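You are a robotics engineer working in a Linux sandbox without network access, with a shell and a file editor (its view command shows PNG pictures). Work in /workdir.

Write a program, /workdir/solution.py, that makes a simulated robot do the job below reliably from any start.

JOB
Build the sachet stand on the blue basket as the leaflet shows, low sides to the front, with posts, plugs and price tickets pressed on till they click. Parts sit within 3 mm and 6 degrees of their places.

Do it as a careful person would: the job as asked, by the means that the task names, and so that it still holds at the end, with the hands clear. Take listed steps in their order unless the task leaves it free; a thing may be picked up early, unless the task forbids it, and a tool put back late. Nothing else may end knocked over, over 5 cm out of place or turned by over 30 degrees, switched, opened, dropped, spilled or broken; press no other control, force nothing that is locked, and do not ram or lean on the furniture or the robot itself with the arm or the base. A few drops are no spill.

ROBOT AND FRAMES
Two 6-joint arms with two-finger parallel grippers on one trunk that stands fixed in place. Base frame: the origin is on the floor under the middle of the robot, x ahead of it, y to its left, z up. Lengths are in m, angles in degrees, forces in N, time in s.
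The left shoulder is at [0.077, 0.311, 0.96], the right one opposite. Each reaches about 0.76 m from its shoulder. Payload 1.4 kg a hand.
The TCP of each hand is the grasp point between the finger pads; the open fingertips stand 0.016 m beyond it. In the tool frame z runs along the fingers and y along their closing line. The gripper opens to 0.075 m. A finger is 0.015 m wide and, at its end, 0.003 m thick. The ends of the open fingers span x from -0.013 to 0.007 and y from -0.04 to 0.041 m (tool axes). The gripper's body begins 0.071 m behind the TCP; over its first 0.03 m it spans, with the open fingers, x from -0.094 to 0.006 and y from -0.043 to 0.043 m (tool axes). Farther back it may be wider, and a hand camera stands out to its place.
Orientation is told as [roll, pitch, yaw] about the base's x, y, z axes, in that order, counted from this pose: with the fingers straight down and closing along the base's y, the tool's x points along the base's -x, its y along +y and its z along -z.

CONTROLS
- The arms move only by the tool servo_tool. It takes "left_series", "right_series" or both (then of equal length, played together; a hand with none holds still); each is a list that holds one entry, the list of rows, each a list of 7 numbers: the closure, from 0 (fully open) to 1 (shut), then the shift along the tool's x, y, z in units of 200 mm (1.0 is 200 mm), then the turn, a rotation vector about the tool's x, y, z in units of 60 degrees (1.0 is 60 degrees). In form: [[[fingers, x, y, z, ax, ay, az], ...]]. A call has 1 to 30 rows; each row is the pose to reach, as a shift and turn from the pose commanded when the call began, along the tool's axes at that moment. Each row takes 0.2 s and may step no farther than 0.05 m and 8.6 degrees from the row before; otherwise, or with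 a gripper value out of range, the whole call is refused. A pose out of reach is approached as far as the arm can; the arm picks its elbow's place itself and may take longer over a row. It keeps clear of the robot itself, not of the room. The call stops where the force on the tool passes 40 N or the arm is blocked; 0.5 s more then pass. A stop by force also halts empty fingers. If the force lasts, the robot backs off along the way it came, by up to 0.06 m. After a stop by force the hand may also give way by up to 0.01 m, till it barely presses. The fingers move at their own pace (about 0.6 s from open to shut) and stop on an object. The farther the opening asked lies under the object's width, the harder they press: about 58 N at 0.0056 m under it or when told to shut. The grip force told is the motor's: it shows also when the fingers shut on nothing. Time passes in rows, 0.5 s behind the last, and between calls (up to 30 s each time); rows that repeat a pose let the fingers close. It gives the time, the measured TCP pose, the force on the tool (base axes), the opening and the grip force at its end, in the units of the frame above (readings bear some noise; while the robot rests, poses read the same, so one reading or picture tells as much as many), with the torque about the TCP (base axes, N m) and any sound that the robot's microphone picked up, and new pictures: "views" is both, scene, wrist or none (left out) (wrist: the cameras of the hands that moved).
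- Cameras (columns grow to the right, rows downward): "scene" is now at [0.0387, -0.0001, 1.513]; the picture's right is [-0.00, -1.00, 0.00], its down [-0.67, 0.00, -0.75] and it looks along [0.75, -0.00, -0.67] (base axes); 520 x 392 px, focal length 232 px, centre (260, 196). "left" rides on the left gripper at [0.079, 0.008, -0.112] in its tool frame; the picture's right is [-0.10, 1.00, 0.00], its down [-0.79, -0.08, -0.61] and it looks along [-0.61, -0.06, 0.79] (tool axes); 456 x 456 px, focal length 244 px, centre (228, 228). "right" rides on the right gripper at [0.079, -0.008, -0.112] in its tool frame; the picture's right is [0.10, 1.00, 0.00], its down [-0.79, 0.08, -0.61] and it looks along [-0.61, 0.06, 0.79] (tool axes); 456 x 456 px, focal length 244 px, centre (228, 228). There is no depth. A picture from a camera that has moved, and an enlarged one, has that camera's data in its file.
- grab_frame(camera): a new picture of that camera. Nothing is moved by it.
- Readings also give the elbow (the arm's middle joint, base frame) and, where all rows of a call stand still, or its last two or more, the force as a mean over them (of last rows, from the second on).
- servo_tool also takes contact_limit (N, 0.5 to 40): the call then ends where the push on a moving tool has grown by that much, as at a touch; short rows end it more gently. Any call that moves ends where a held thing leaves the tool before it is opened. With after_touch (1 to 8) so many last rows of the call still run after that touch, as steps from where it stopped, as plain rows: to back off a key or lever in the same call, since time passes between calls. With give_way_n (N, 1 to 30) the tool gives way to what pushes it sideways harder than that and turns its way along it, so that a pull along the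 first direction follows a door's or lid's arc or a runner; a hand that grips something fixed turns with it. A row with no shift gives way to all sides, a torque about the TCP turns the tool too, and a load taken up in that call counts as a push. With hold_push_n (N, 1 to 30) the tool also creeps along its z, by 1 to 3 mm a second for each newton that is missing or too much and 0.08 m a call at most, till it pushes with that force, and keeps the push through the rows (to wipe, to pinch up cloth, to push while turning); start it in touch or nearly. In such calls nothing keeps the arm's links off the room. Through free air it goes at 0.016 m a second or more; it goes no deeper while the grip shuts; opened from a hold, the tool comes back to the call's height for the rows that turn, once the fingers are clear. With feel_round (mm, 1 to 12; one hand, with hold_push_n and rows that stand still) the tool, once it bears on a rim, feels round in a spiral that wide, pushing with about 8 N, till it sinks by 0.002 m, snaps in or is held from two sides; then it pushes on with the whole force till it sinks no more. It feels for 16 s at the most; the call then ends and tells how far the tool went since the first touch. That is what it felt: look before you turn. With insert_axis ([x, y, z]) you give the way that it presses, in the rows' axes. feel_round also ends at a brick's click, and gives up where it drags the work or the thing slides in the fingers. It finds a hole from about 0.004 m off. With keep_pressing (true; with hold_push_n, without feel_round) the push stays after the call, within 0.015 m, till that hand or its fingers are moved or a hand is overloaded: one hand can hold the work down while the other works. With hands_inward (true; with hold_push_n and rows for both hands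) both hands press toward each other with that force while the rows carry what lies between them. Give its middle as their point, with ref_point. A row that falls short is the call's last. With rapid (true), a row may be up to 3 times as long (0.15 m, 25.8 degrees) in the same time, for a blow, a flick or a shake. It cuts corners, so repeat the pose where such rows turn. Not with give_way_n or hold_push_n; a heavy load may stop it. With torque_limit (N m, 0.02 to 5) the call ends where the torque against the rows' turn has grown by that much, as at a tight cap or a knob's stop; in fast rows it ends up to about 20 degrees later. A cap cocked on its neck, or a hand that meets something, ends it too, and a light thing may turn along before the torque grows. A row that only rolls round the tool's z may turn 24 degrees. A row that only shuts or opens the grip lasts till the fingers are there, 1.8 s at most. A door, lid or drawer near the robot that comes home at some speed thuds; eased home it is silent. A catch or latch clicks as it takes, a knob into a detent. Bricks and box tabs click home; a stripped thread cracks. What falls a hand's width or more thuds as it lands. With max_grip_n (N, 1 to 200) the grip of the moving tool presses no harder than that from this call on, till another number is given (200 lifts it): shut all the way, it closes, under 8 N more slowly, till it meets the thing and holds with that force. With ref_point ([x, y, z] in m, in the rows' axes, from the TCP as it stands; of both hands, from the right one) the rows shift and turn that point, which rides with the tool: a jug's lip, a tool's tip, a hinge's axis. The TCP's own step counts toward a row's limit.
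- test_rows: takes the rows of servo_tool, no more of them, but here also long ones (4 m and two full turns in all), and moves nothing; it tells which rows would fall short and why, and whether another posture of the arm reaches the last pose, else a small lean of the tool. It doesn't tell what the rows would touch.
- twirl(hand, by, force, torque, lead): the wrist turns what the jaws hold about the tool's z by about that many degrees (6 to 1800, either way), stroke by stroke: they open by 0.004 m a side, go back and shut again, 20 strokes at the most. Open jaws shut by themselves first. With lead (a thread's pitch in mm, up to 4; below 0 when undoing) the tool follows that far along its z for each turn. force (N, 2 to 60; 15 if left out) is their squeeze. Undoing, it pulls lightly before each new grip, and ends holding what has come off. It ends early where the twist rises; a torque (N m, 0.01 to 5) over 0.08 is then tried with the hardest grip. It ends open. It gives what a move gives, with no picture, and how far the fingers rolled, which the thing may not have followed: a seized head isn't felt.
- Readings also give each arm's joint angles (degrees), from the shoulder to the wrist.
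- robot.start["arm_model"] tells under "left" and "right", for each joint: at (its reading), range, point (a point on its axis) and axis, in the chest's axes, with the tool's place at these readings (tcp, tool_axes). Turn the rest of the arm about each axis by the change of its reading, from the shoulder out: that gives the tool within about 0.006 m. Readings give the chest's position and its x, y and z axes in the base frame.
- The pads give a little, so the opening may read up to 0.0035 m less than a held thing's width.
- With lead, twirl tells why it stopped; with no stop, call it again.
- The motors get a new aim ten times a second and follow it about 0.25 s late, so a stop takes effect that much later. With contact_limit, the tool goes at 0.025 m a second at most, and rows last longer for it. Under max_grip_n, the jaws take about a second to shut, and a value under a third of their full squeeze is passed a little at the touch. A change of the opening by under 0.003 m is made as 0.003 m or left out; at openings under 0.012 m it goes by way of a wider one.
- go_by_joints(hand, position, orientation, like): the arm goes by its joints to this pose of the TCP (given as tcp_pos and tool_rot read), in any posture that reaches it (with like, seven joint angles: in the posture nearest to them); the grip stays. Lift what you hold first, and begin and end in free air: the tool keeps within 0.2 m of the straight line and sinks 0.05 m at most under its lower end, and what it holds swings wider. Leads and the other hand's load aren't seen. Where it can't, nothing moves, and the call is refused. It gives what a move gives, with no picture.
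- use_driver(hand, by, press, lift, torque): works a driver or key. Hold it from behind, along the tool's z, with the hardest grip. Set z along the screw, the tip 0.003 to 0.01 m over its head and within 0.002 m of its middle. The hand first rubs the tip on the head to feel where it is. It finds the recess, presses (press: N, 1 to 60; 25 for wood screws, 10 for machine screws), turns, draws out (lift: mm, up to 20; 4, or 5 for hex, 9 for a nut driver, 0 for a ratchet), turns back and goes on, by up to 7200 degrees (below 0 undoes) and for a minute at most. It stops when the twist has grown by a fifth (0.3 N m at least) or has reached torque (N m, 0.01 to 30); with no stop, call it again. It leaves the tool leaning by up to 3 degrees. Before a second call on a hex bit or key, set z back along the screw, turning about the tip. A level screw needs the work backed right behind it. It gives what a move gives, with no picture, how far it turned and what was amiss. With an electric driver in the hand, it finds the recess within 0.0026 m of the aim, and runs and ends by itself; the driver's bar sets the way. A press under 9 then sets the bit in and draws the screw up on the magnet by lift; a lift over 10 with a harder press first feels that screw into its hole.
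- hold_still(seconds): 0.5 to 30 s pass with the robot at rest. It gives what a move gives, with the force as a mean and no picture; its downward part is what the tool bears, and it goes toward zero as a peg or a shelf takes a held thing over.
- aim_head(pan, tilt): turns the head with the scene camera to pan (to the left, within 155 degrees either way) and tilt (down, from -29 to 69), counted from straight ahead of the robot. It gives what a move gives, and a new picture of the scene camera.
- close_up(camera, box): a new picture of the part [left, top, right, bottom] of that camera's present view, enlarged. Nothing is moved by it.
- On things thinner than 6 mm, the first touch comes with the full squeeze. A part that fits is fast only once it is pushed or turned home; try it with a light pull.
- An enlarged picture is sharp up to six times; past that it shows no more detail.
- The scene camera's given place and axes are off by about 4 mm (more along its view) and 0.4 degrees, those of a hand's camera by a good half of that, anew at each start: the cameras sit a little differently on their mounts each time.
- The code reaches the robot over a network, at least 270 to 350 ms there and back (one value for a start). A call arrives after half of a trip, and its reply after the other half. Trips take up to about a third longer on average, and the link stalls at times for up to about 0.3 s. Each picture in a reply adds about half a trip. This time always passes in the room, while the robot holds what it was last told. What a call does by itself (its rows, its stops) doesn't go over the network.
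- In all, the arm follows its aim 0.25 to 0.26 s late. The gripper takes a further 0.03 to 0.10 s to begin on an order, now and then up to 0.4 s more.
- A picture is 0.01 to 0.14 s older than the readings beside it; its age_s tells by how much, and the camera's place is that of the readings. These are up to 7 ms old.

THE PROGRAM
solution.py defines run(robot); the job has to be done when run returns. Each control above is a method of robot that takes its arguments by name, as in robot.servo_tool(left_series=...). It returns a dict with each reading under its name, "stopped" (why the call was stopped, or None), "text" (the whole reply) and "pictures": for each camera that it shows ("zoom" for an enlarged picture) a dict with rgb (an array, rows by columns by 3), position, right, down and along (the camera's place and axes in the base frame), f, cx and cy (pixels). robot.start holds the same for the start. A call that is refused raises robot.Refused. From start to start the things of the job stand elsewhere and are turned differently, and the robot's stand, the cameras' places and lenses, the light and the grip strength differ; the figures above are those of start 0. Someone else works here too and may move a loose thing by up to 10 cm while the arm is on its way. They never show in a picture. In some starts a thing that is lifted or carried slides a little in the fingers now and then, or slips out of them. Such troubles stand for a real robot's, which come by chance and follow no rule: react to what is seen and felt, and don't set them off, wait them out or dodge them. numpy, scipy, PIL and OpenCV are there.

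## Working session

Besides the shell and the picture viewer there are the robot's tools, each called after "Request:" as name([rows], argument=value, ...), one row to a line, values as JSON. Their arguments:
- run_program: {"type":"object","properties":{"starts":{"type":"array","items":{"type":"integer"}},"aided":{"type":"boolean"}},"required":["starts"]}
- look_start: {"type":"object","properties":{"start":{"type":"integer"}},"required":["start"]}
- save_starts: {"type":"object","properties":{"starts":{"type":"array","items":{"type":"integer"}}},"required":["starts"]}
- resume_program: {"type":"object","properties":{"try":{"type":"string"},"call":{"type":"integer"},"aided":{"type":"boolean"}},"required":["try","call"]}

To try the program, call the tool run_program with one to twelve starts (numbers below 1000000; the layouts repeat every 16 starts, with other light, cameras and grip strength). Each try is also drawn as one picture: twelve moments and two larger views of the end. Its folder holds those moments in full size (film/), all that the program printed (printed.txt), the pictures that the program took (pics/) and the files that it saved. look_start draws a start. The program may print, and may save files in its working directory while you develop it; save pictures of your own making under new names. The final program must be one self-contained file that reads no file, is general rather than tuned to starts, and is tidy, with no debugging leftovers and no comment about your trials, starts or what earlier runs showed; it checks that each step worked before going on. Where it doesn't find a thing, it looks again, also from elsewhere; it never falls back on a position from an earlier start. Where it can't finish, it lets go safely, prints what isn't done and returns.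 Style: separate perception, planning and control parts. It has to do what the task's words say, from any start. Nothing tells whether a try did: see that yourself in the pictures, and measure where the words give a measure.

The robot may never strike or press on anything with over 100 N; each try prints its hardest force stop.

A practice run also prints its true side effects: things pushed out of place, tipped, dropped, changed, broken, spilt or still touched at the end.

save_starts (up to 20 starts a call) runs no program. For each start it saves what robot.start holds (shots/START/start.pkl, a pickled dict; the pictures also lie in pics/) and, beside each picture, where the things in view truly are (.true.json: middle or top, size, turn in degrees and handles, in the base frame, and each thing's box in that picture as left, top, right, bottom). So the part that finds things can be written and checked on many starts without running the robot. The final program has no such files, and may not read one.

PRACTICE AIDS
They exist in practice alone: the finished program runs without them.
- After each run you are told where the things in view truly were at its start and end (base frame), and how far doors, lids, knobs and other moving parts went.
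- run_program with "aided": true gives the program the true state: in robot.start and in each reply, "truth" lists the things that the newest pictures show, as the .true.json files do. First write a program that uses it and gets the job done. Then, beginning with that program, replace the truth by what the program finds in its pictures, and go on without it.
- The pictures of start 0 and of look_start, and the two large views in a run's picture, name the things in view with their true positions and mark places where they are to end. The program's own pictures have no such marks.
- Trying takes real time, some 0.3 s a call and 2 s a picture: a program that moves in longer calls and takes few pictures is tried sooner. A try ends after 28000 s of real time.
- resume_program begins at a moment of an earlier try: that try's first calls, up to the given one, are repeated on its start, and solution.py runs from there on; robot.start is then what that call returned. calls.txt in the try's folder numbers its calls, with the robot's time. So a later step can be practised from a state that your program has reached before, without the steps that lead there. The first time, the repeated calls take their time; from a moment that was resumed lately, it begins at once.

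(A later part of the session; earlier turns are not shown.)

```bash
cd /workdir && cp -r src bak/src_024a && cat src/00_head.py src/10_models.py src/15_kinematics.py
```

```text
"""Builds the three-tier sachet stand with two soft, roughly calibrated arms.

Parts of this file: geometry, models, perception, planning, control, the job.
Poses are 4x4 matrices in metres; the shapes of things are written in millimetres.
"""
import contextlib
import itertools
from collections import namedtuple
from functools import cached_property

import cv2
import numpy as np
from scipy.spatial import ConvexHull
from scipy.spatial.transform import Rotation

MM = 1e-3
DEG = np.pi / 180
TABLE_Z = 0.74
HANDS = ("left", "right")


class Trouble(Exception):
    """A step did not work."""


# ======================================================================================
# Geometry
# ======================================================================================

FINGERS_DOWN = np.diag([-1.0, 1.0, -1.0])
UP = np.array([0.0, 0.0, 1.0])


def pose(rotation=None, position=(0, 0, 0)):
    T = np.eye(4)
    T[:3, 3] = position
    if rotation is not None:
        T[:3, :3] = rotation
    return T


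def shift_mm(x=0.0, y=0.0, z=0.0):
    return pose(None, np.array([x, y, z]) * MM)


def inv(T):
    return pose(T[:3, :3].T, -T[:3, :3].T @ T[:3, 3])


def apply(T, points):
    return np.asarray(points) @ T[:3, :3].T + T[:3, 3]


def turn(axis, degrees):
    i, j = {"x": (1, 2), "y": (2, 0), "z": (0, 1)}[axis]
    R = np.eye(3)
    R[i, i] = R[j, j] = np.cos(degrees * DEG)
    R[j, i] = np.sin(degrees * DEG)
    R[i, j] = -R[j, i]
    return R


def from_vector(v):
    """Pose from (shift, rotation vector)."""
    return pose(Rotation.from_rotvec(v[3:]).as_matrix(), v[:3])


def to_vector(T):
    return np.r_[T[:3, 3], Rotation.from_matrix(T[:3, :3]).as_rotvec()]


def between(A, B, share):
    return A @ from_vector(share * to_vector(inv(A) @ B))


def unit(v):
    return v / np.maximum(np.linalg.norm(v, axis=-1, keepdims=True), 1e-12)


def on_table(x, y, yaw):
    return pose(turn("z", yaw), (x, y, TABLE_Z))


def yaw_of(T):
    return np.arctan2(T[1, 0], T[0, 0]) / DEG


def lean_of(T):
    return np.arccos(np.clip(T[2, 2], -1, 1)) / DEG


def tool_axes(heading, tilt, roll=0.0):
    """Tool axes with the fingers tilted from straight down toward a heading."""
    return turn("z", heading) @ turn("y", -tilt) @ FINGERS_DOWN @ turn("z", roll)


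def spread(mm, degrees):
    """Covariance of a pose in its own axes; each argument is one number or three."""
    return np.diag(np.r_[np.ones(3) * mm * MM, np.ones(3) * degrees * DEG] ** 2 + 1e-14)


def ball_round(points):
    centre = (points.min(0) + points.max(0)) / 2
    return centre, np.linalg.norm(points - centre, axis=1).max()


class Frame:
    """A pose that rides on a parent frame, with the solids that ride on it."""

    def __init__(self, name, solids=(), local=None, parent=None):
        self.name, self.solids, self.parent = name, list(solids), parent
        self.local = np.eye(4) if local is None else local

    @property
    def world(self):
        return self.local if self.parent is None else self.parent.world @ self.local

    @property
    def root(self):
        return self if self.parent is None else self.parent.root

    @cached_property
    def corners(self):
        return np.vstack([solid.corners for solid in self.solids])

    @cached_property
    def ball(self):
        return ball_round(self.corners)

    @cached_property
    def skin(self):
        return surface_points(self.solids, 4 if self.ball[1] < 0.08 else 9)

    def put(self, world):
        self.local = world.copy() if self.parent is None else inv(self.parent.world) @ world

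    def attach(self, parent):
        world = self.world
        self.parent = parent
        self.put(world)

    def rides_on(self, other):
        return self is other or (self.parent is not None and self.parent.rides_on(other))


class Solid:
    """A convex piece of one colour. Only `traced` pieces are exact enough to be fitted."""

    def __init__(self, corners_mm, colour, traced=True):
        self.corners = np.asarray(corners_mm, float) * MM
        self.colour, self.traced = colour, traced
        hull = ConvexHull(self.corners)
        self.planes = np.unique(np.round(hull.equations, 7), axis=0)
        self.ball = ball_round(self.corners)
        self.edges = sorted({
            tuple(sorted(np.delete(simplex, k)))
            for face, simplex in enumerate(hull.simplices)
            for k, other in enumerate(hull.neighbors[face])
            if hull.equations[face, :3] @ hull.equations[other, :3] < 0.9999})

    def distance(self, points):
        """Lower bound of the distance of points from the solid; negative inside."""
        return (points @ self.planes[:, :3].T + self.planes[:, 3]).max(-1)

    def hit(self, eye, rays, shrink):
        """Distance along each ray to the solid (inf at a miss) and the normal there."""
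        slope = rays @ self.planes[:, :3].T + 1e-13
        reach = -(self.planes[:, :3] @ eye + self.planes[:, 3] + shrink) / slope
        entries = np.where(slope < 0, reach, -np.inf)
        entry, leave = entries.max(1), np.where(slope > 0, reach, np.inf).min(1)
        return np.where((entry < leave) & (entry > 0), entry, np.inf), self.planes[entries.argmax(1), :3]

    def outline(self, eye, step):
        """Points and tangents of all lines that may show as edges from the eye."""
        return _joined([_line(self.corners[i], self.corners[j], step) for i, j in self.edges])


class Round(Solid):
    """An upright cylinder or blunt cone."""

    def __init__(self, x, y, bottom, top, colour, traced=True):
        angles = np.arange(16) * np.pi / 8
        super().__init__([(x + r * np.cos(a), y + r * np.sin(a), z) for r, z in (bottom, top) for a in angles],
                         colour, traced)
        self.rings = [(np.array([x, y, z]) * MM, r * MM) for r, z in (bottom, top)]

    def hit(self, eye, rays, shrink):
        (c0, r0), (c1, r1) = self.rings
        start, height = eye - c0, c1[2] - c0[2]
        flare = (r1 - r0) / height
        radius = r0 - shrink + flare * start[2]
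        a = rays[:, 0] ** 2 + rays[:, 1] ** 2 - (flare * rays[:, 2]) ** 2 + 1e-13
        b = rays[:, :2] @ start[:2] - flare * rays[:, 2] * radius
        c = start[:2] @ start[:2] - radius ** 2
        ends = (np.array([[shrink], [height - shrink]]) - start[2]) / (rays[:, 2] + 1e-13)
        near, far = ends.min(0), ends.max(0)
        on_end = a * near ** 2 + 2 * b * near + c <= 0
        root = b * b - a * c
        side = (-b - np.sqrt(np.abs(root))) / a
        reach = np.where(on_end, near, np.where((root > 0) & (side > near) & (side < far), side, np.inf))
        normals = unit(np.c_[unit(start[:2] + side[:, None] * rays[:, :2]), np.full(len(rays), -flare)])
        normals[on_end] = UP * np.sign(start[2])
        return np.where(reach > 0, reach, np.inf), normals

    def outline(self, eye, step):
        (c0, r0), (c1, r1) = self.rings
        lines = [_circle(centre, r, step) for centre, r in self.rings]
        away = eye - c0
        cosine = (r0 + (r1 - r0) * away[2] / (c1[2] - c0[2])) / max(np.hypot(*away[:2]), 1e-9)
        if abs(cosine) < 1:
            for angle in np.arctan2(away[1], away[0]) + np.arccos(cosine) * np.array([-1, 1]):
                out = np.array([np.cos(angle), np.sin(angle), 0])
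                lines.append(_line(c0 + r0 * out, c1 + r1 * out, step))
        return _joined(lines)


def _line(a, b, step):
    count = int(np.clip(round(np.linalg.norm(b - a) / step), 1, 40))
    return a + np.outer((np.arange(count) + 0.5) / count, b - a), np.tile(unit(b - a), (count, 1))


def _circle(centre, radius, step):
    count = int(np.clip(2 * np.pi * radius / step, 8, 48))
    a = np.arange(count) * 2 * np.pi / count
    return centre + radius * np.c_[np.cos(a), np.sin(a), 0 * a], np.c_[-np.sin(a), np.cos(a), 0 * a]


def _joined(lines):
    return tuple(np.vstack(column) for column in zip(*lines))


def clearance(points, bodies, far=0.04):
    """Distance of each point from the bodies, up to `far`."""
    distance = np.full(len(points), far)
    centre, radius = ball_round(points)
    for body in bodies:
        T = inv(body.world)
        if np.linalg.norm(apply(T, centre) - body.ball[0]) < radius + body.ball[1] + far:
            local = apply(T, points)
            near = np.all((local > body.corners.min(0) - far) & (local < body.corners.max(0) + far), axis=1)
            if near.any():
                distance[near] = np.min([distance[near]] + [s.distance(local[near]) for s in body.solids], axis=0)
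    return distance


def box(xs, ys, zs, colour, traced=True):
    return Solid(list(itertools.product(xs, ys, zs)), colour, traced)


def lathe(profile, colour, x=0.0, y=0.0):
    """Round pieces from a profile of (radius, height) points."""
    return [Round(x, y, a, b, colour) for a, b in zip(profile, profile[1:]) if b[1] > a[1]]


# ======================================================================================
# Models. Origins lie in the middle of a thing's foot; x points to its back, y to its left.
# ======================================================================================

TIERS = ("blue", "red", "green")
CORNERS = {"rear left": (60, 95), "rear right": (60, -95), "front left": (-60, 95), "front right": (-60, -95)}
RIM = 44.0
LOW_RIM = 30.0
FLOOR = 4.0
PEG = 13.0
TIER = 100.0
CLIP = 14.0
TICKET_LEFT = 45.0
FINGERTIP = np.array([5, 0, 15.5]) * MM


def both(half):
    return -half, half


def basket(colour):
    solids = [box(both(61.5), both(96.5), (0, FLOOR), colour)]
    for xs, ys, top in (((58.5, 61.5), both(85), RIM), ((-61.5, -58.5), both(85), LOW_RIM),
                        (both(50), (93.5, 96.5), RIM), (both(50), (-96.5, -93.5), RIM)):
        solids += [box(xs, ys, (FLOOR, 8), colour), box(xs, ys, (8, top - 6), colour, False),
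                   box(xs, ys, (top - 6, top), colour)]
    for x, y in CORNERS.values():
        solids += lathe([(11, 0), (11, RIM)], colour, x, y)
    return solids


def post(colour):
    return lathe([(4, 0), (6, 2), (6, PEG), (9, PEG), (9, 69), (4.7, 69), (4.7, 77), (2.7, 81)], colour)


def plug():
    return lathe([(4, 0), (6, 2), (6, PEG), (11, PEG), (11, 26.2), (8, 31.2)], "white")


def ticket(colour):
    return [box(both(4.8), both(19), (CLIP, 34), colour), box(both(5.1), both(17), (16, 32), "white"),
            *(box((k * 1.8, k * 4.8), both(19), (0.15, CLIP), colour) for k in both(1))]


def divider():
    return [box(both(57.5), both(1.5), (0, 30), "white"), box(both(24), both(1.5), (30, 52), "white")]


def header():
    """Its top may glare, and is not traced."""
    solids = [box(both(2), both(88), (21.5, 62), "yellow"), box(both(2), both(88), (62, 62.6), "yellow", False)]
    for y in both(95):
        solids += lathe([(4, 0), (6, 2), (6, PEG), (8, PEG), (8, 63)], "yellow", 0, y)
        solids.append(Round(0, y, (8, 63), (5, 66), "yellow", False))
    return solids


def post_rack():
    return [box(both(42), both(82), (0, 21), "wood")]


def ticket_rack():
    return [box(both(20), both(85), (0, 11.2), "wood"), box(both(1.3), both(82), (11.2, 23.3), "wood")]


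def divider_rack():
    rails = [box(both(40), (y + side * 2, y + side * 8), (8, 20), "wood") for y in (-40, 0, 40) for side in (-1, 1)]
    return [box(both(45), both(60), (0, 8), "wood")] + rails


def plug_rack():
    return [box(both(22), both(42), (0, 21), "wood")]


def header_rack():
    return [box(both(16), both(112), (0, 21), "wood")]


def finger(side):
    """One finger in the tool's axes, with its pad in the plane y = 0."""
    cuts = [(12.3, -3.3, -0.8, 1.8), (0, -16.6, -0.2, 3.9), (-15, -30.7, 0.7, 6.8), (-35, -51.2, 2.5, 15.3),
            (-44, -68, 3, 21), (-50, -95, 3, 22), (-58, -95, 3, 22)]
    rings = [[(x, side * y, z) for x in (7.7, back) for y in (inner, outer)] for z, back, inner, outer in cuts]
    return [Solid(a + b, "dark", traced=k < 3) for k, (a, b) in enumerate(zip(rings, rings[1:]))]


def palm():
    """The gripper behind its fingers, in the tool's axes."""
    return [box((-95, 7), both(48), (-72, -54), "dark", False), box((-94, 6), both(43), (-86, -72), "dark", False),
            Round(-44, 0, (31, -200), (31, -86), "dark", False), box((-15, 72), both(8), (-125, -117), "dark", False)]


def camera_case():
    return [box(both(11), both(11), (-22, -1), "dark", False)]


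def arm_links():
    """Upper arm, forearm and wrist, each in the axes of the joint that moves it."""
    return [[box(both(40), both(42), (-40, 300), "dark", False)],
            [Round(-60, 0, (34, 0), (34, 280), "dark", False), box((-95, 40), both(42), (-40, 110), "dark", False)],
            [box(both(40), both(38), (-30, 105), "dark", False), box((-105, 0), both(32), (40, 105), "dark", False)]]


def surface_points(solids, spacing_mm):
    """Points spread over the faces of solids."""
    step, points = spacing_mm * MM, []
    for solid in solids:
        for a, b, c in solid.corners[ConvexHull(solid.corners).simplices]:
            count = int(np.linalg.norm([a - b, b - c, c - a], axis=1).max() / step) + 1
            i, j = np.triu_indices(count + 1)
            points.append((np.outer(i, a) + np.outer(j - i, b) + np.outer(count - j, c)) / count)
    points = np.vstack([solid.corners for solid in solids] + points)
    return points[np.unique(np.floor(points / step), axis=0, return_index=True)[1]]


# How each kind of part is handled: the width where it is held and the opening that goes round it,
# how far the fingers reach over it and how much of that way they come lengthwise, how deep it goes in,
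# where it goes in and how closely it has to be aimed, the height of the face that takes a push if it
# has to click (all mm), its weight (N) and the turn (degrees) after which it looks the same.
# Baskets are slid by their corners or pillars.
Kind = namedtuple("Kind", "width opening overlap back depth feet within shoulder weight symmetry")
KINDS = {
    "basket": Kind(3, 20, 28, 0, 12, list(CORNERS.values()), 1.3, None, 1.4, 360),
    "post": Kind(18, 32, 42, 0, PEG, [(0, 0)], 1.1, 69, 0.1, 10),
    "plug": Kind(22, 36, 17, 0, PEG, [(0, 0)], 1.1, 31, 0.1, 10),
    "ticket": Kind(38, 51, 17, 0, CLIP, [(0, -19), (0, 19)], 0.7, 34, 0.1, 180),
    "divider": Kind(3, 20, 22, 0, 26, [(-57, 0), (57, 0)], 0.8, None, 0.15, 180),
    "header": Kind(16, 28, 28, 12, PEG, [(0, -95), (0, 95)], 1.2, None, 0.55, 360),
    "corner": Kind(22, 36, 26, 60, 0, [], 0, None, 0, 10),
    "pillar": Kind(18, 32, 26, 60, 0, [], 0, None, 0, 10),
}

# Where one hand can pinch a fallen part and leave room for the other: the point, the closing axis and the width.
SPARE_HOLDS = {
    "post": [((0, 0, 22), "y", 18), ((0, 0, 32), "y", 18)],
    "plug": [((0, 0, 5), "y", 12)],
    "ticket": [((0, 0, 7), "y", 38), ((0, 0, 17), "z", 34), ((0, 0, 5), "x", 9.6)],
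    "divider": [hold for x in both(44) for hold in (((x, 0, 15), "z", 30), ((x, 0, 7), "y", 3))],
    "header": [((0, 0, 42), "z", 41), ((0, 0, 54), "x", 4)],
}


class Thing(Frame):
    """A part or a rack. `doubt` is the covariance of its pose on what carries it, `source` where it rested last."""

    def __init__(self, kind, solids, parent=None, at=(0, 0, 0)):
        self.kind, self.colour = kind, solids[0].colour
        super().__init__(kind if self.colour == "wood" else f"{self.colour} {kind}", solids, shift_mm(*at), parent)
        self.doubt = spread(0.1, 0.1)
        self.source = self.resting_place()

    def resting_place(self):
        return Frame("source", local=self.local, parent=self.parent)


class Bench:
    """The kit on the table: three baskets and five racks with their parts."""

    def __init__(self):
        self.baskets = {colour: Thing("basket", basket(colour)) for colour in TIERS}
        self.stand = self.baskets["blue"]
        racks = [Thing("header rack", header_rack()), Thing("post rack", post_rack()),
                 Thing("ticket rack", ticket_rack()), Thing("divider rack", divider_rack()),
                 Thing("plug rack", plug_rack())]
        self.bases = [*self.baskets.values(), *racks]
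        self.things = self.bases + [Thing("header", header(), racks[0], (0, 0, 8))]
        self.things += [Thing("post", post(colour), racks[1], (x, y, 8))
                        for x, colour in ((-22, "blue"), (22, "red")) for y in (-60, -20, 20, 60)]
        self.things += [Thing("ticket", ticket(colour), racks[2], (0, y, 12))
                        for y, colour in ((-58, "blue"), (0, "green"), (58, "red"))]
        self.things += [Thing("divider", divider(), racks[3], (0, y, 8)) for y in (-40, 0, 40)]
        self.things += [Thing("plug", plug(), racks[4], (0, y, 8)) for y in both(22)]

    def loose(self):
        return [thing for thing in self.things if thing.parent is None]

    def group(self, *frames):
        return [thing for thing in self.things if any(thing.rides_on(frame) for frame in frames)]

    def handles(self, basket):
        """The round pieces at a basket's front by which it can be slid: its posts, or else its corners."""
        posts = any(thing.kind == "post" and thing.parent is basket for thing in self.things)
        kind, height = ("pillar", 62) if posts else ("corner", 36)
        shape = lathe([(KINDS[kind].width / 2, z) for z in both(8)], basket.colour)
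        return [Thing(kind, shape, basket, (-60, y, height)) for y in both(95)]


# ======================================================================================
# The arm. Joints: heading, shoulder, elbow, wrist pitch, wrist yaw, roll (radians).
# ======================================================================================

ARM_BASE = {"left": np.array([0.06, 0.3, 0.96]), "right": np.array([0.06, -0.3, 0.96])}
JOINT_AXES = "zyyyxz"
LINKS = np.array([[20, 0, 0], [0, 0, 264], [-60, 0, 245], [0, 0, 74], [0, 0, 0], [44, 0, 166.6]]) * MM
LEVERS = np.array([1.0, 1.0, 0.7, 0.35, 0.3, 0.3])
JOINT_RANGE = np.array([[-140, 140], [-88, 118], [14, 175], [-88, 88], [-88, 88], [-118, 118]]) * DEG


def chain(hand, q):
    """Poses of the six joints and of the tool."""
    poses = [pose(None, ARM_BASE[hand])]
    for axis, angle, link in zip(JOINT_AXES, q, LINKS):
        poses[-1] = poses[-1] @ pose(turn(axis, angle / DEG))
        poses.append(poses[-1] @ pose(None, link))
    return poses


def forward(hand, q):
    return chain(hand, q)[-1]


def jacobian(hand, q):
    """Motion of the tool along and about its own axes per joint."""
    *joints, tool = chain(hand, q)
    local = np.array([inv(tool) @ T for T in joints])
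    axes = np.array([T[:3, "xyz".index(axis)] for T, axis in zip(local, JOINT_AXES)])
    return np.c_[np.cross(local[:, :3, 3], axes), axes].T


def inverse(hand, T):
    """Joint angles for a tool pose; out of reach, those of the straight arm."""
    wrist = T[:3, 3] - T[:3, :3] @ LINKS[5] - ARM_BASE[hand]
    heading = np.arctan2(wrist[1], wrist[0])
    R = turn("z", -heading / DEG) @ T[:3, :3]
    pitch = np.arctan2(R[0, 2], R[2, 2]) % (2 * np.pi)
    out = np.hypot(*wrist[:2]) - LINKS[0, 0] - LINKS[3, 2] * np.sin(pitch)
    up = wrist[2] - LINKS[3, 2] * np.cos(pitch)
    upper, fore = LINKS[1, 2], np.linalg.norm(LINKS[2])
    cosine = np.clip((out ** 2 + up ** 2 - upper ** 2 - fore ** 2) / (2 * upper * fore), -1, 1)
    bend = np.arccos(cosine)
    shoulder = np.arctan2(out, up) - np.arctan2(fore * np.sin(bend), upper + fore * cosine)
    elbow = bend - np.arctan2(LINKS[2, 0], LINKS[2, 2])
    return np.array([heading, shoulder, elbow, pitch - shoulder - elbow,
                     -np.arcsin(np.clip(R[1, 2], -1, 1)), np.arctan2(R[1, 0], R[1, 1])])


def bent(q):
    """The nearest posture that keeps off the straight elbow, where the arm loses its way."""
    return q + max(24 * DEG - q[2], 0) * np.array([0, -0.49, 1, -0.51, 0, 0])


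def joint_room(q):
    """Degrees to the nearest joint limit; a straight elbow counts as one."""
    return min((q - JOINT_RANGE[:, 0]).min(), (JOINT_RANGE[:, 1] - q).min()) / DEG
```

```bash
cd /workdir && cat src/30_planning.py
```

```text
# ======================================================================================
# Planning
# ======================================================================================

Plan = namedtuple("Plan", "cost hand kind grasp source_turn seat_turn")
Slide = namedtuple("Slide", "cost handle goal plan")
Relay = namedtuple("Relay", "first meeting second")
NO_PLAN = Plan(np.inf, None, None, None, None, None)
NO_SLIDE = Slide(np.inf, None, None, None)
EASY_MOVE = 6.0


def cheapest(options):
    return min(options, key=lambda option: option[0])


def pinch(point, heading, tilt, beyond):
    """Tool pose on a part, with `point` of the part between the pads, `beyond` mm past the TCP."""
    return pose(tool_axes(heading, tilt), np.array(point) * MM) @ shift_mm(0, 0, -beyond)


def grasps(kind):
    """Ways to hold a kind of part, each with a cost."""
    for tilt in range(20, 73, 4):
        cost = (tilt / 40) ** 2
        if kind == "post":
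            yield cost, pinch((0, 0, 55), 0, tilt, 4)
        elif kind == "plug":
            yield cost, pinch((0, 0, 25), 0, tilt, 10)
        elif kind == "ticket":
            yield cost, pinch((0, 0, 28), 0, tilt, 9)
        elif kind == "divider":
            yield cost, pinch((0, 0, 44), 0, tilt, 5)
        elif kind == "basket":
            for x, y in itertools.product((0, -15, -30), both(95)):
                yield cost - x / 15, pinch((x, y, 35), 0, tilt, 5)
        elif kind == "header":
            for end, heading, more in itertools.product(both(1), range(5, 61, 5), (0, 2)):
                past_axis = (8 * np.sin(heading * DEG) - 1.8) / np.cos(heading * DEG)
                yield (cost + (55 - heading) ** 2 / 120,
                       pinch((0, 95 * end, 58), -heading * end, tilt + more, 16 - 0.8 * past_axis))
        else:
            yield cost, pinch((0, 0, 0), 0, tilt, 10)


def standing_off(kind, T, mm):
    """A tool pose backed away from a grasp: first along the fingers, as far as the kind needs it, then upward."""
    return shift_mm(0, 0, max(mm - kind.back, 0)) @ T @ shift_mm(0, 0, -min(mm, kind.back))


class Sweep:
    """An arm with its hand at some opening and what it carries, as points that have to keep clear of bodies.

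    The obstacles that ride on the thing `shunned` are given a wider berth.
    """

    def __init__(self, hand, opening, obstacles, carried=(), shunned=None):
        self.hand, self.obstacles = hand, obstacles
        self.shunned = [body for body in obstacles if body.root is shunned]
        jaws = [np.vstack([jaw.skin, jaw.corners[:4] + (0, 0, 3.7 * MM)]) + (0, k * opening / 2, 0)
                for jaw, k in zip(hand.fingers, both(1))]
        rest = [apply(inv(hand.world) @ body.world, body.skin) for body in (hand, hand.camera, *carried)]
        self.points = np.vstack(jaws + rest)
        self.margins = np.minimum(3 * MM + 0.08 * np.linalg.norm(self.points, axis=1), 12 * MM)

    def hand_room(self, T):
        """The hand's least clearance at a pose, as a share of the margin wished for."""
        points = apply(T, self.points)
        gaps = [points[:, 2] - TABLE_Z, clearance(points, self.obstacles), clearance(points, self.shunned) - 12 * MM]
        return (gaps / self.margins).min()

    def room(self, T):
        places = self.hand.links_at(self.hand.joints_for(T))
        points = np.vstack([apply(place, link.skin[::5]) for link, place in zip(self.hand.links, places)][1:])
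        gap = min(points[:, 2].min() - TABLE_Z, clearance(points, self.obstacles).min())
        return min(self.hand_room(T), gap / (15 * MM))

    def passes(self, route, wanted):
        """Whether a route of joint positions keeps the wanted room."""
        stations = np.vstack([np.linspace(a, b, 2 + int(np.abs(b - a) @ LEVERS / (2 * DEG)))[1:]
                              for a, b in zip(route, route[1:])])
        return all(self.room(self.hand.pose_at(q)) >= wanted for q in np.random.default_rng(0).permutation(stations))


def strain(hand, T):
    """Cost of a posture: it grows near the joints' limits and as the wrist turns aside."""
    q = hand.joints_for(T)
    room = joint_room(q)
    return np.inf if room < 10 else (max(50 - room, 0) / 16) ** 2 + (q[4] / (40 * DEG)) ** 2 + max(22 - room, 0) / 2


def seating_strain(hand, T):
    """Cost of a posture for fine work, which an arm does badly with its elbow nearly straight."""
    return strain(hand, T) + max(50 - hand.joints_for(T)[2] / DEG, 0) / 3


def best_turn(sweep, place, grasp, kind, limit, judge=strain):
    """Cost and turn of the best among a part's like-looking turns for the hand to be at a place."""
    turns = [pose(turn("z", angle)) for angle in range(0, 360, kind.symmetry) if limit > 0]
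    best = (np.inf, np.eye(4))
    for cost, k in sorted((judge(sweep.hand, place @ S @ grasp), k) for k, S in enumerate(turns)):
        if cost >= min(best[0], limit):
            break
        way = [standing_off(kind, place @ turns[k] @ grasp, mm) for mm in (0, 20, kind.overlap + 28)]
        if joint_room(sweep.hand.joints_for(way[-1])) > 6 and sweep.hand_room(way[0]) > 0.15:
            room = min(map(sweep.room, way))
            if room > 0.15:
                best = cheapest([best, (cost + 8 * max(1.2 - room, 0) ** 2, turns[k])])
    return best


def plan_move(part, seat, hands, things, stand, limit=np.inf):
    """The best hand and grasp for taking a part to a seat, if it costs less than `limit`."""
    kind, best = KINDS[part.kind], NO_PLAN
    others = [thing for thing in things if not thing.rides_on(part)]
    if part.root in hands:
        hand, grasp = part.root, inv(part.world) @ part.root.world
        cost, seat_turn = best_turn(Sweep(hand, kind.opening * MM, others), seat, grasp, kind, limit, seating_strain)
        return Plan(cost, hand, kind, grasp, np.eye(4), seat_turn) if cost < limit else NO_PLAN
    for hand in hands:
        at_source = Sweep(hand, kind.opening * MM, others, shunned=None if part.root is stand else stand)
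        at_seat, on_part = (Sweep(hand, kind.opening * MM, bodies) for bodies in (others, [part]))
        for cost, grasp in grasps(part.kind):
            taking, source_turn = best_turn(at_source, part.world, grasp, kind, limit - cost)
            if cost + taking < limit and on_part.hand_room(part.world @ grasp @ shift_mm(0, 0, -4)) > 0.15:
                putting, seat_turn = best_turn(at_seat, seat, grasp, kind, limit - cost - taking, seating_strain)
                if cost + taking + putting < limit:
                    limit = cost + taking + putting
                    best = Plan(limit, hand, kind, grasp, source_turn, seat_turn)
    return best


def spare_grasps(kind):
    """Ways to pinch a fallen part from all sides, each with a cost and the handling that goes with it."""
    closing = {"x": turn("z", 90), "y": np.eye(3), "z": turn("x", 90)}
    ever_shallower = ((0, 0, 10), (2, 0, 13), (2, 0, 16.5), (7.5, 0, 16.5))
    for point, axis, width in SPARE_HOLDS.get(kind, []):
        handling = KINDS[kind]._replace(width=width, opening=width + 14, overlap=20, back=15)
        for (k, on_pad), angle, roll in itertools.product(enumerate(ever_shallower), range(0, 360, 10), (0, 180)):
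            axes = closing[axis] @ turn("y", angle) @ turn("z", roll)
            yield 3 * k, handling, pose(axes, np.array(point) * MM) @ inv(shift_mm(*on_pad))


def plan_relay(part, seat, hands, things):
    """How one hand picks up a part as it lies and holds it out to the other, or None."""
    kind, others, options = KINDS[part.kind], [thing for thing in things if thing is not part], []
    for giver, taker in itertools.permutations(hands):
        at_seat, seconds = Sweep(taker, kind.opening * MM, others), []
        for cost, grasp in grasps(part.kind):
            putting, seat_turn = best_turn(at_seat, seat, grasp, kind, np.inf, seating_strain)
            if putting < np.inf:
                seconds.append(Plan(cost + putting, taker, kind, grasp, None, seat_turn))
        for cost, handling, grasp in spare_grasps(part.kind) if seconds else []:
            at_source = Sweep(giver, handling.opening * MM, things)
            taking, source_turn = best_turn(at_source, part.world, grasp, handling, 25)
            if taking < np.inf:
                options.append((Plan(cost + taking, giver, handling, grasp, source_turn, None), seconds))
    for first, seconds in sorted(options, key=lambda option: option[0].cost)[:30]:
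        with first.hand.imagined():
            relay = plan_meeting(first, seconds, others)
        if relay:
            return relay
    return None


def plan_meeting(first, seconds, things):
    """Finds a pose in the air at which a part held by the plan `first` can be taken by one of `seconds`."""
    giver, opening, options = first.hand, first.kind.opening * MM, []
    poses = [pose(R, (0.4, 0, 1.08)) for R in Rotation.random(1500, 0).as_matrix()]
    poses = [(cost, T) for T in poses if (cost := strain(giver, T @ first.grasp)) < 8]
    giver.moved(giver.joints_for(rest_pose(giver.side)), opening)
    for second, angle in itertools.product(seconds, range(0, 360, max(first.kind.symmetry, 45))):
        second = second._replace(source_turn=pose(turn("z", angle)))
        hold, sweep = second.source_turn @ second.grasp, Sweep(second.hand, second.kind.opening * MM, giver.bodies)
        room = sweep.hand_room(giver.world @ inv(first.grasp) @ hold)
        for cost, T in poses if room > 0.4 else []:
            cost += second.cost + 8 * max(1.2 - room, 0) ** 2 + strain(second.hand, T @ hold)
            options += [(cost, T, hold, second)] * bool(cost < 40)
    for _, T, hold, second in sorted(options, key=lambda option: option[0])[:200]:
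        giver.moved(giver.joints_for(T @ first.grasp), opening)
        way = [T @ hold @ shift_mm(0, 0, -mm) for mm in (25, 70)]
        sweep = Sweep(second.hand, second.kind.opening * MM, things + giver.bodies)
        rooms = [Sweep(giver, opening, things).room(giver.world), 2 * sweep.room(way[0]), sweep.room(way[1])]
        if joint_room(second.hand.joints_for(way[1])) > 10 and min(rooms) > 1:
            return Relay(first, T, second)
    return None


def lookouts(hand, place, things):
    """Up to two poses from which a hand's camera sees a place from different sides."""
    sweep, bearing = Sweep(hand, hand.width, things), np.arctan2(*(place - ARM_BASE[hand.side])[1::-1]) / DEG
    for side in both(1):
        for tilt, aside, distance in itertools.product((28, 8, 40), (35, 15), (250, 330)):
            sight = pose(tool_axes(bearing + side * aside, tilt), place) @ shift_mm(0.28 * distance, 0, -0.96 * distance)
            T = sight @ pose(None, -hand.camera.local[:3, 3])
            if joint_room(hand.joints_for(T)) > 15 and sweep.room(T) > 1.5:
                yield T
                break


def plan_slide(basket, goal, hands, bench):
    """The best hold for sliding a basket, with all that it bears, to a goal on the table."""
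    start, best = basket.world, NO_SLIDE
    others = [thing for thing in bench.things if not thing.rides_on(basket)]
    for handle, hand in itertools.product(bench.handles(basket), [hand for hand in hands if not bench.group(hand)]):
        kind = KINDS[handle.kind]
        before, after = (Sweep(hand, kind.opening * MM, things) for things in (bench.things, others))
        for cost, grasp in grasps(handle.kind):
            taking, S = best_turn(before, handle.world, grasp, kind, best.cost - cost)
            first, last = (T @ handle.local @ S @ grasp for T in (start, goal))
            cost += taking + strain(hand, last)
            if cost < best.cost:
                room = min(map(after.room, (between(first, last, 0.5), last, standing_off(kind, last, 30))))
                cost += 8 * max(1.2 - room, 0) ** 2 if room > 0.3 else np.inf
                best = cheapest([best, Slide(cost, handle, goal, Plan(cost, hand, kind, grasp, S, S))])
    return best


def free_places(basket, things):
    """Places on the table to which a basket can slide, with a cost, the nearest first."""
    start, others = basket.world, [thing for thing in things if not thing.rides_on(basket)]
    skin = np.vstack([apply(inv(start) @ t.world, t.skin[::3]) for t in things if t.rides_on(basket)])
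    moves = itertools.product(range(-120, 16, 15), range(-160, 161, 20))
    for x, y in sorted(moves, key=lambda move: np.hypot(*move))[1:]:
        way = [shift_mm(k * x, k * y) @ start for k in (0.5, 1.0)]
        if all(clearance(apply(T, skin), others).min() > 8 * MM for T in way):
            yield 3 + np.hypot(x, y) / 25, way[-1]


def free_spot(sweep):
    """The nearest pose, leaning no more than now, at which a hand or what it holds all but touches the bare table."""
    hand, options = sweep.hand, []
    for share, x, y in itertools.product((0, 0.5, 1), range(420, 721, 30), range(-540, 541, 30)):
        T = pose(between(hand.world, rest_pose(hand.side), share)[:3, :3], (x * MM, y * MM, 0))
        T[2, 3] = TABLE_Z + MM - apply(T, sweep.points)[:, 2].min()
        options.append((share + np.linalg.norm((T - hand.world)[:3, 3]), T))
    for _, T in sorted(options, key=lambda option: option[0]):
        if strain(hand, T) < 12 and clearance(apply(T, sweep.points), sweep.obstacles).min() > 12 * MM:
            if sweep.room(shift_mm(0, 0, 70) @ T) > 1:
                return T
    raise Trouble("there is no free spot on the table")


def plan_help(part, bearer, seat, hands, bench, limit):
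    """A slide of the part's basket or of the stand after which the move costs less than `limit`."""
    options, least = [], EASY_MOVE
    if part.kind == "header":
        least = plan_move(part, bearer.world @ seat, hands, bench.group(part.root), bench.stand).cost
    for basket in {part.root, bearer.root} & set(bench.baskets.values()):
        start = basket.world
        for cost, goal in list(free_places(basket, bench.things)):
            to_spend = min([limit] + [option[0] + 0.5 for option in options]) - cost
            if to_spend > least:
                basket.put(goal)
                cost += plan_move(part, bearer.world @ seat, hands, bench.things, bench.stand, to_spend).cost
                basket.put(start)
                options.append((cost, basket, goal))
    for cost, basket, goal in sorted(options, key=lambda option: option[0]):
        slide = plan_slide(basket, goal, hands, bench) if cost < limit else NO_SLIDE
        if slide.handle:
            return slide
    return NO_SLIDE


def plan_route(sweep, goal):
    """Joint positions that lead a hand to a pose with as much room as can be had, or None."""
    hand, ends = sweep.hand, (sweep.hand.world, goal)

    def aside(T, height, back):
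        home = unit((ARM_BASE[hand.side] - T[:3, 3]) * (1, 1, 0))
        return hand.joints_for(pose(None, back * home + max(height - T[2, 3], 0) * UP) @ T)

    top, first, last = max(T[2, 3] for T in ends), hand.q, hand.joints_for(goal)
    routes = [[first, last]]
    for rise, *backs in itertools.product((-0.08, 0, 0.03, 0.07, 0.13, 0.2), (0, 0.06, 0.15), (0, 0.06, 0.15)):
        vias = [aside(T, top + rise, back) for T, back in zip(ends, backs)]
        if min(map(joint_room, vias)) > 5:
            routes.append([first, *vias, last])
    routes.sort(key=lambda route: np.linalg.norm(np.diff(route, axis=0), axis=1).sum())
    most = min(1.8, *map(sweep.room, ends))
    for wanted in (most - 0.2, min(most - 0.3, 0.6)):
        route = next((route for route in routes if sweep.passes(route, wanted)), None)
        route = route or winding_route(sweep, first, last, wanted)
        if route:
            return route
    return None


def winding_route(sweep, first, last, wanted):
    """A route found by growing a random tree from each of its ends till the two meet, or None."""
    random, trees = np.random.default_rng(0), ([[first]], [[last]])

    def nearest(tree, q):
        return min(tree, key=lambda branch: np.abs(branch[-1] - q) @ LEVERS)

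    for k in range(600):
        aim = first + random.uniform() * (last - first) + random.normal(size=6) * 8 * DEG / LEVERS
        branch = nearest(trees[k % 2], aim)
        q = branch[-1] + (aim - branch[-1]) * min(1, random.uniform(4, 25) * DEG / (np.abs(aim - branch[-1]) @ LEVERS))
        if joint_room(q) > 5 and sweep.passes([branch[-1], q], wanted):
            trees[k % 2].append(branch + [q])
            head, tail = (nearest(tree, q) for tree in trees)
            if sweep.passes([head[-1], tail[-1]], wanted):
                return head + tail[::-1]
    return None


def rest_pose(side):
    return pose(tool_axes(0, 15), (0.29, 0.45 if side == "left" else -0.45, 1.0))


def leaflet_steps():
    """The leaflet's order: kind and colour of each part, the basket that bears it and its place there."""
    for below, colour in zip((None, *TIERS), TIERS):
        if below:
            yield "basket", colour, below, (0, 0, TIER)
        yield "ticket", colour, colour, (-60, TICKET_LEFT, LOW_RIM - CLIP)
        yield "divider", "white", colour, (0, 0, FLOOR)
        if colour != TIERS[-1]:
            for corner in ("rear right", "front right", "rear left", "front left"):
                yield "post", colour, colour, (*CORNERS[corner], RIM - PEG)
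    yield "header", "yellow", TIERS[-1], (60, 0, RIM - PEG)
    for corner in ("front left", "front right"):
        yield "plug", "white", TIERS[-1], (*CORNERS[corner], RIM - PEG)
```

```bash
cd /workdir && cat src/50_job.py
```

```text
# ======================================================================================
# The job
# ======================================================================================

class Builder:
    STILL_GRIP = spread([0.4, 0.2, 0.4], [0.3, 0.7, 0.3])
    FRESH_GRIP = spread([1.5, 0.5, 1.5], [1.2, 2, 1.2])
    CARRIED_GRIP = spread([2, 0.5, 2], [2, 4, 2])
    PATIENCE = 7
    LEAST_ELBOW = 31 * DEG
    TAPS = ((0, 0), (-1, 0), (1, 0), (-0.5, 1.2), (0.5, -1.2), (-2, 0), (2, 0))

    def __init__(self, robot):
        self.bench = Bench()
        self.hands = [Hand(side, robot.start) for side in HANDS]
        self.arms = {hand: Arm(robot, hand) for hand in self.hands}
        for arm, partner in itertools.permutations(self.arms.values()):
            arm.partner = partner
        self.eyes = Eyes(robot, self.bench, self.hands)
        self.done = 0
        self.home = self.plan = self.relay = None
        self.setbacks = 0

    def get_ready(self):
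        for arm in self.arms.values():
            arm.follow([inverse(arm.side, rest_pose(arm.side))])
        self.eyes.survey()
        for hand in self.hands:
            self.insist(self.meet, hand)

    def meet(self, hand):
        side = 1 if hand.side == "left" else -1
        self.travel(hand, pose(tool_axes(-15 * side, 8), (0.42, 0.22 * side - 0.03, 0.91)))
        if not self.eyes.meet(hand):
            raise Trouble(f"the {hand.side} hand's camera does not show the kit")

    def take_stock(self):
        """Takes the hands out of the way and looks where everything is."""
        for hand in self.hands:
            self.park(hand)
        self.eyes.survey()

    def park(self, hand):
        if np.linalg.norm((hand.world - rest_pose(hand.side))[:3, 3]) > 0.05:
            self._go(hand, rest_pose(hand.side))

    def travel(self, hand, goal):
        for other in self.hands:
            if other is not hand and not self.bench.group(other):
                self.park(other)
        self._go(hand, goal)

    def _go(self, hand, goal):
        arm, carried = self.arms[hand], self.bench.group(hand)
        obstacles = [thing for thing in self.eyes.known() if thing not in carried] + arm.partner.hand.bodies
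        sweep = Sweep(hand, hand.width, obstacles, carried)
        if sweep.room(hand.world) < 0.8:
            up, back = shift_mm(0, 0, 35) @ hand.world, hand.world @ shift_mm(0, 0, -35)
            arm.line(up if carried or sweep.room(up) > min(sweep.room(back), 0.8) else back)
        route = plan_route(sweep, goal)
        if route is None:
            raise Trouble(f"there is no free way for the {hand.side} hand")
        arm.follow(route[1:])

    def build(self):
        for kind, colour, bearer, at in list(leaflet_steps())[self.done:]:
            parts = [thing for thing in self.bench.things
                     if (thing.kind, thing.colour) == (kind, colour) and not thing.rides_on(self.bench.stand)]
            part = min(parts, key=lambda part: part.world[1, 3])
            self.insist(self.mount, part, self.bench.baskets[bearer], shift_mm(*at))
            self.done += 1
            self.insist(self.put_stand_back)
        self.take_stock()

    def insist(self, action, *arguments):
        """Carries out an action; after trouble it looks at everything again and tries anew."""
        for self.setbacks in itertools.count():
            try:
                if self.eyes.unsure:
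                    self.take_stock()
                return action(*arguments)
            except Trouble as trouble:
                self.eyes.unsure = True
                self.check_grips()
                if self.setbacks == self.PATIENCE:
                    raise
                print(f"{trouble}; looking again")

    def check_grips(self):
        for hand, arm in self.arms.items():
            for part in self.bench.group(hand):
                with contextlib.suppress(Stopped):
                    arm.fingers(0)
                if hand.width < 0.8 * MM:
                    print(f"the {part.name} has slipped out of the {hand.side} hand")
                    arm.load = Arm.NO_LOAD
                    part.attach(None)
                    self.eyes.missing.add(part)

    def mount(self, part, bearer, seat):
        if bearer.root in self.eyes.missing:
            raise Trouble(f"the {bearer.root.name} was not found")
        if part.root not in self.hands:
            if part.root in self.eyes.missing or self.setbacks > 1:
                self.seek(part)
            plan = self.choose(part, bearer, seat)
            part.local = part.local @ plan.source_turn
            self.pick(part, plan)
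        elif part.root is self.plan.hand and (plan := self.prepare(part, bearer, seat)) is not NO_PLAN:
            self.plan = plan
        if part.root is not self.plan.hand:
            self.hand_over(part, self.relay)
        self.place(part.root, part, bearer, seat @ self.plan.seat_turn)

    def seek(self, part):
        """Looks closely for a part, from the head and from a hand, wherever it may have got to."""
        for place, overview in self.eyes.sightings(part):
            hand, views = self.hands[int(place[1] < 0)], [overview]
            for T in list(lookouts(hand, place, self.eyes.known())):
                self.travel(hand, T)
                views.append(self.eyes.still(hand, place, 4 * part.ball[1] + 0.06))
            if self.eyes.recognise(part, views, place):
                return
        if part.root in self.eyes.missing:
            raise Trouble(f"the {part.name} was not found")

    def prepare(self, part, bearer, seat):
        """Plans a part's way to its seat with one hand, sliding a basket first where that helps."""
        def best_plan():
            return plan_move(part, bearer.world @ seat, self.hands, self.eyes.known(), self.bench.stand)

        plan = best_plan()
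        if plan.cost > 2 * EASY_MOVE and (part.root in self.hands or lean_of(part.world) < 45):
            slide = plan_help(part, bearer, seat, self.hands, self.bench, plan.cost)
            if slide.handle:
                self.slide(slide)
                return best_plan()
        return plan

    def choose(self, part, bearer, seat):
        """Settles on a part's way to its seat, with one hand or else with both; gives the plan for picking it up."""
        self.plan = self.prepare(part, bearer, seat)
        if self.plan is not NO_PLAN:
            return self.plan
        self.relay = None if part.parent else plan_relay(part, bearer.world @ seat, self.hands, self.eyes.known())
        if not self.relay:
            raise Trouble(f"no hand can take the {part.name}")
        self.plan = self.relay.second
        return self.relay.first

    def put_stand_back(self):
        stand = self.bench.stand
        if self.home is not None and np.linalg.norm((stand.world - self.home)[:3, 3]) > 35 * MM:
            slide = plan_slide(stand, self.home, self.hands, self.bench)
            if slide is NO_SLIDE:
                raise Trouble("the stand cannot be slid back")
            self.slide(slide)

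    def slide(self, slide):
        """Slides a basket, with all that it bears, over the table."""
        handle, basket, hand = slide.handle, slide.handle.parent, slide.plan.hand
        arm, kind = self.arms[hand], slide.plan.kind
        if basket is self.bench.stand and self.home is None:
            self.home = basket.world
        handle.local = handle.local @ slide.plan.source_turn
        self.take_hold(handle, slide.plan)
        held = inv(hand.world) @ basket.world
        arm.line(slide.goal @ inv(held), 0.5)
        arm.relax()
        arm.fingers(kind.opening * MM)
        moved = hand.world @ held
        basket.put(on_table(*moved[:2, 3], yaw_of(moved)))
        basket.doubt = spread([5, 5, 0], [0, 0, 3])
        arm.line(standing_off(kind, hand.world, kind.overlap + 28))
        self.eyes.look(hand, self.close_views(hand, basket), [basket])

    def take_hold(self, part, plan):
        hand, arm, kind, eyes = plan.hand, self.arms[plan.hand], plan.kind, self.eyes

        def at(mm):
            return standing_off(kind, part.world @ plan.grasp, mm)

        arm.fingers(kind.opening * MM)
        self.travel(hand, at(kind.overlap + 28))
        eyes.look(hand, [eyes.hand_view(hand)], [part])
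        if joint_room(hand.joints_for(at(0))) < 5:
            raise Trouble(f"the {part.name} is out of the {hand.side} hand's reach")
        arm.settle(at(kind.overlap + 8), 2.0)
        arm.line(at(5))
        eyes.look(hand, [eyes.hand_view(hand)], [part], search=False)
        arm.settle(at(0), 1.0)
        if np.ptp(apply(part.world, part.corners)[:, 2]) < 8 * MM:
            arm.bear(at(0), -3 * UP, FINGERTIP)
        arm.fingers(0)
        if not -3.5 < hand.width / MM - kind.width < 0.5 or hand.width < 0.8 * MM:
            arm.fingers(kind.opening * MM)
            raise Trouble(f"the fingers did not close on the {part.name}")

    def grip(self, part, plan):
        """Takes hold of a part, which rides on the hand from then on."""
        hand = plan.hand
        self.take_hold(part, plan)
        if part.root not in self.hands:
            part.source = part.resting_place()
        hand.grip.local = np.eye(4)
        part.attach(hand.grip)
        part.local[1, 3] -= (part.local @ plan.grasp)[1, 3]
        self.arms[hand].load = (plan.kind.weight, apply(part.local, part.ball[0]))

    def pick(self, part, plan):
        hand, arm, eyes = plan.hand, self.arms[plan.hand], self.eyes
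        self.grip(part, plan)
        eyes.look(hand, [eyes.hand_view(hand)], slack={hand.grip: self.FRESH_GRIP}, search=False)
        start = hand.world
        for rise in (8, plan.kind.depth + 4, plan.kind.depth + 30):
            arm.line(shift_mm(0, 0, rise) @ start)
        eyes.look(hand, self.close_views(hand, part), [part], {hand.grip: self.CARRIED_GRIP})

    def hand_over(self, part, relay):
        """Passes a part from the hand that picked it up to the one that can put it in."""
        giver, arm, second = relay.first.hand, self.arms[relay.first.hand], relay.second
        self.travel(giver, relay.meeting @ inv(part.world) @ giver.world)
        self.eyes.look(giver, self.close_views(giver, part), [part], {giver.grip: self.CARRIED_GRIP})
        self.grip(part, second._replace(kind=second.kind._replace(back=99), grasp=second.source_turn @ second.grasp))
        part.local, arm.load = part.local @ second.source_turn, Arm.NO_LOAD
        arm.fingers(relay.first.kind.opening * MM)
        arm.line(giver.world @ shift_mm(0, 0, -50))
        self.eyes.look(second.hand, self.close_views(second.hand, part), [part], {second.hand.grip: self.CARRIED_GRIP})

    def close_views(self, hand, part):
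        whole = self.eyes.hand_view(hand)
        centre = apply(part.world, (0, 0, 15 * MM))
        if part.ball[1] > 0.05:
            return [whole, self.eyes.scene_view(centre, 4.5)]
        return [whole, self.eyes.hand_view(hand, whole, centre, 3), self.eyes.scene_view(centre, 6)]

    def place(self, hand, part, bearer, seat):
        """Puts a held part in its seat. It has to click there or, if it is not of that kind, be seen to sit."""
        arm, kind = self.arms[hand], KINDS[part.kind]
        arm.clicked = False
        self.insert(hand, part, bearer, seat)
        if kind.shoulder:
            arm.press(apply(inv(hand.world), part.world[:3, 3]))
        self.release(hand, part, bearer, seat)
        if not arm.clicked:
            self.eyes.look(hand, self.close_views(hand, part), [part], {part: spread([1, 1, 4], 2)})
            miss = to_vector(inv(seat) @ part.local)
            if kind.shoulder:
                self.tamp(hand, part)
                if not arm.clicked:
                    raise Trouble(f"the {part.name} did not click")
            elif np.linalg.norm(miss[:3]) > 2.5 * MM or np.linalg.norm(miss[3:5]) > 4 * DEG:
                raise Trouble(f"the {part.name} does not sit in its place")
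        part.local = seat.copy()

    def release(self, hand, part, bearer, seat):
        arm, kind = self.arms[hand], KINDS[part.kind]
        arm.load = Arm.NO_LOAD
        arm.relax()
        arm.fingers(max(kind.opening * MM, hand.width + 10 * MM))
        part.parent, part.local = bearer, seat.copy()
        arm.shift((0, 0, kind.overlap + 16))

    def insert(self, hand, part, bearer, seat):
        """Lowers a held part into its seat; where it lands on a rim, it is lifted and aimed a little aside."""
        arm, kind, eyes = self.arms[hand], KINDS[part.kind], self.eyes
        feet = np.array([(x, y, 0) for x, y in kind.feet]) * MM
        way_in, aim = {"divider": (-6, 1.4), "ticket": (0, -0.3)}.get(part.kind, (0, 0))

        def held():
            return inv(hand.world) @ part.world

        def at(*mm):
            return bearer.world @ shift_mm(*mm) @ seat @ inv(held())

        def offset():
            return (apply(inv(bearer.world), part.world[:3, 3]) - seat[:3, 3]) / MM

        def entered():
            return offset()[2] < kind.depth - 4.5

        self.travel(hand, at(way_in, 0, kind.depth + 28))
        eyes.look(hand, [eyes.hand_view(hand)], [part, bearer], {hand.grip: self.CARRIED_GRIP})
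        if hand.joints_for(at(aim, 0, 0))[2] < self.LEAST_ELBOW and not self.setbacks:
            raise Trouble(f"the {part.name}'s place is at the end of the {hand.side} arm's reach")
        arm.line(at(way_in, 0, kind.depth + 10))
        for x, y in self.TAPS:
            eyes.look(hand, self.close_views(hand, part), [part, bearer], {hand.grip: self.FRESH_GRIP}, search=False)
            arm.settle(at(x + aim, y, kind.depth + 3.5), kind.within, apply(held(), feet))
            for way in (7, 4, 3):
                if not entered():
                    arm.shift((0, 0, -way), 0.5)
            if not entered() and offset()[2] < kind.depth - 1.2:
                arm.bear(hand.world, -6 * UP, apply(held(), (0, inv(held())[1, 3], 0)))
            if entered():
                break
            arm.relax()
            arm.line(at(0, 0, kind.depth + 8))
        else:
            raise Trouble(f"the {part.name} does not find its way in")
        for left in (12, 2.5, 4.5):
            if offset()[2] > left:
                arm.shift((0, 0, -min(offset()[2] - 0.5, 12)), 0.7)
        if offset()[2] > 7:
            raise Trouble(f"the {part.name} sticks on its way in")
        for _ in range(3 if kind.shoulder and not arm.clicked else 0):
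            eyes.look(hand, [eyes.hand_view(hand)], slack={hand.grip: self.STILL_GRIP}, search=False)
            x, y, z = offset()
            if abs(x) > 3.5 or abs(z) > 7:
                raise Trouble(f"the {part.name} went down beside its place")
            if part.kind != "ticket" or abs(y) < 1.5:
                break
            arm.settle(at(x, 0, z + 1), 0.8)

    def tamp(self, hand, part):
        """Pushes a part home with the fingertips on its shoulder, where a grip would slide."""
        arm, kind = self.arms[hand], KINDS[part.kind]
        T = hand.world.copy()
        T[:3, 3] += apply(part.world, (0, 0, kind.shoulder * MM)) - apply(T, FINGERTIP)
        arm.settle(shift_mm(0, 0, 6) @ T, 1.0)
        arm.fingers((11 if part.kind == "post" else 4) * MM)
        arm.line(shift_mm(0, 0, -1) @ T, 0.5)
        arm.press(FINGERTIP, 33, 2.5)
        arm.shift((0, 0, 30))

    def give_up(self):
        """Puts down what the hands hold and takes them out of the way."""
        for hand in self.hands:
            for part in self.bench.group(hand):
                with contextlib.suppress(Trouble):
                    self.insist(self.put_down, hand, part)
        for action in (self.put_stand_back, self.take_stock):
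            with contextlib.suppress(Trouble):
                self.insist(action)

    def put_down(self, hand, part):
        """Returns a held part to its rack or, where that fails, sets it on a free spot of the table."""
        arm, rack, place = self.arms[hand], part.source.parent, part.source.local
        if part.root is not hand:
            return
        if rack and not self.setbacks:
            self.insert(hand, part, rack, place)
        else:
            others = [thing for thing in self.eyes.known() if thing is not part]
            goal = free_spot(Sweep(hand, hand.width, others, [part]))
            self.travel(hand, shift_mm(0, 0, 70) @ goal)
            arm.line(goal, 0.6)
            rack, place = None, part.world
        self.release(hand, part, rack, place)


def run(robot):
    builder = Builder(robot)
    try:
        builder.get_ready()
        builder.build()
        print("the stand is built")
    except (Trouble, robot.Refused) as trouble:
        print(f"cannot go on: {trouble}")
        for kind, colour, bearer, _ in list(leaflet_steps())[builder.done:]:
            print(f"not done: {colour} {kind} on the {bearer} basket")
        builder.give_up()
```

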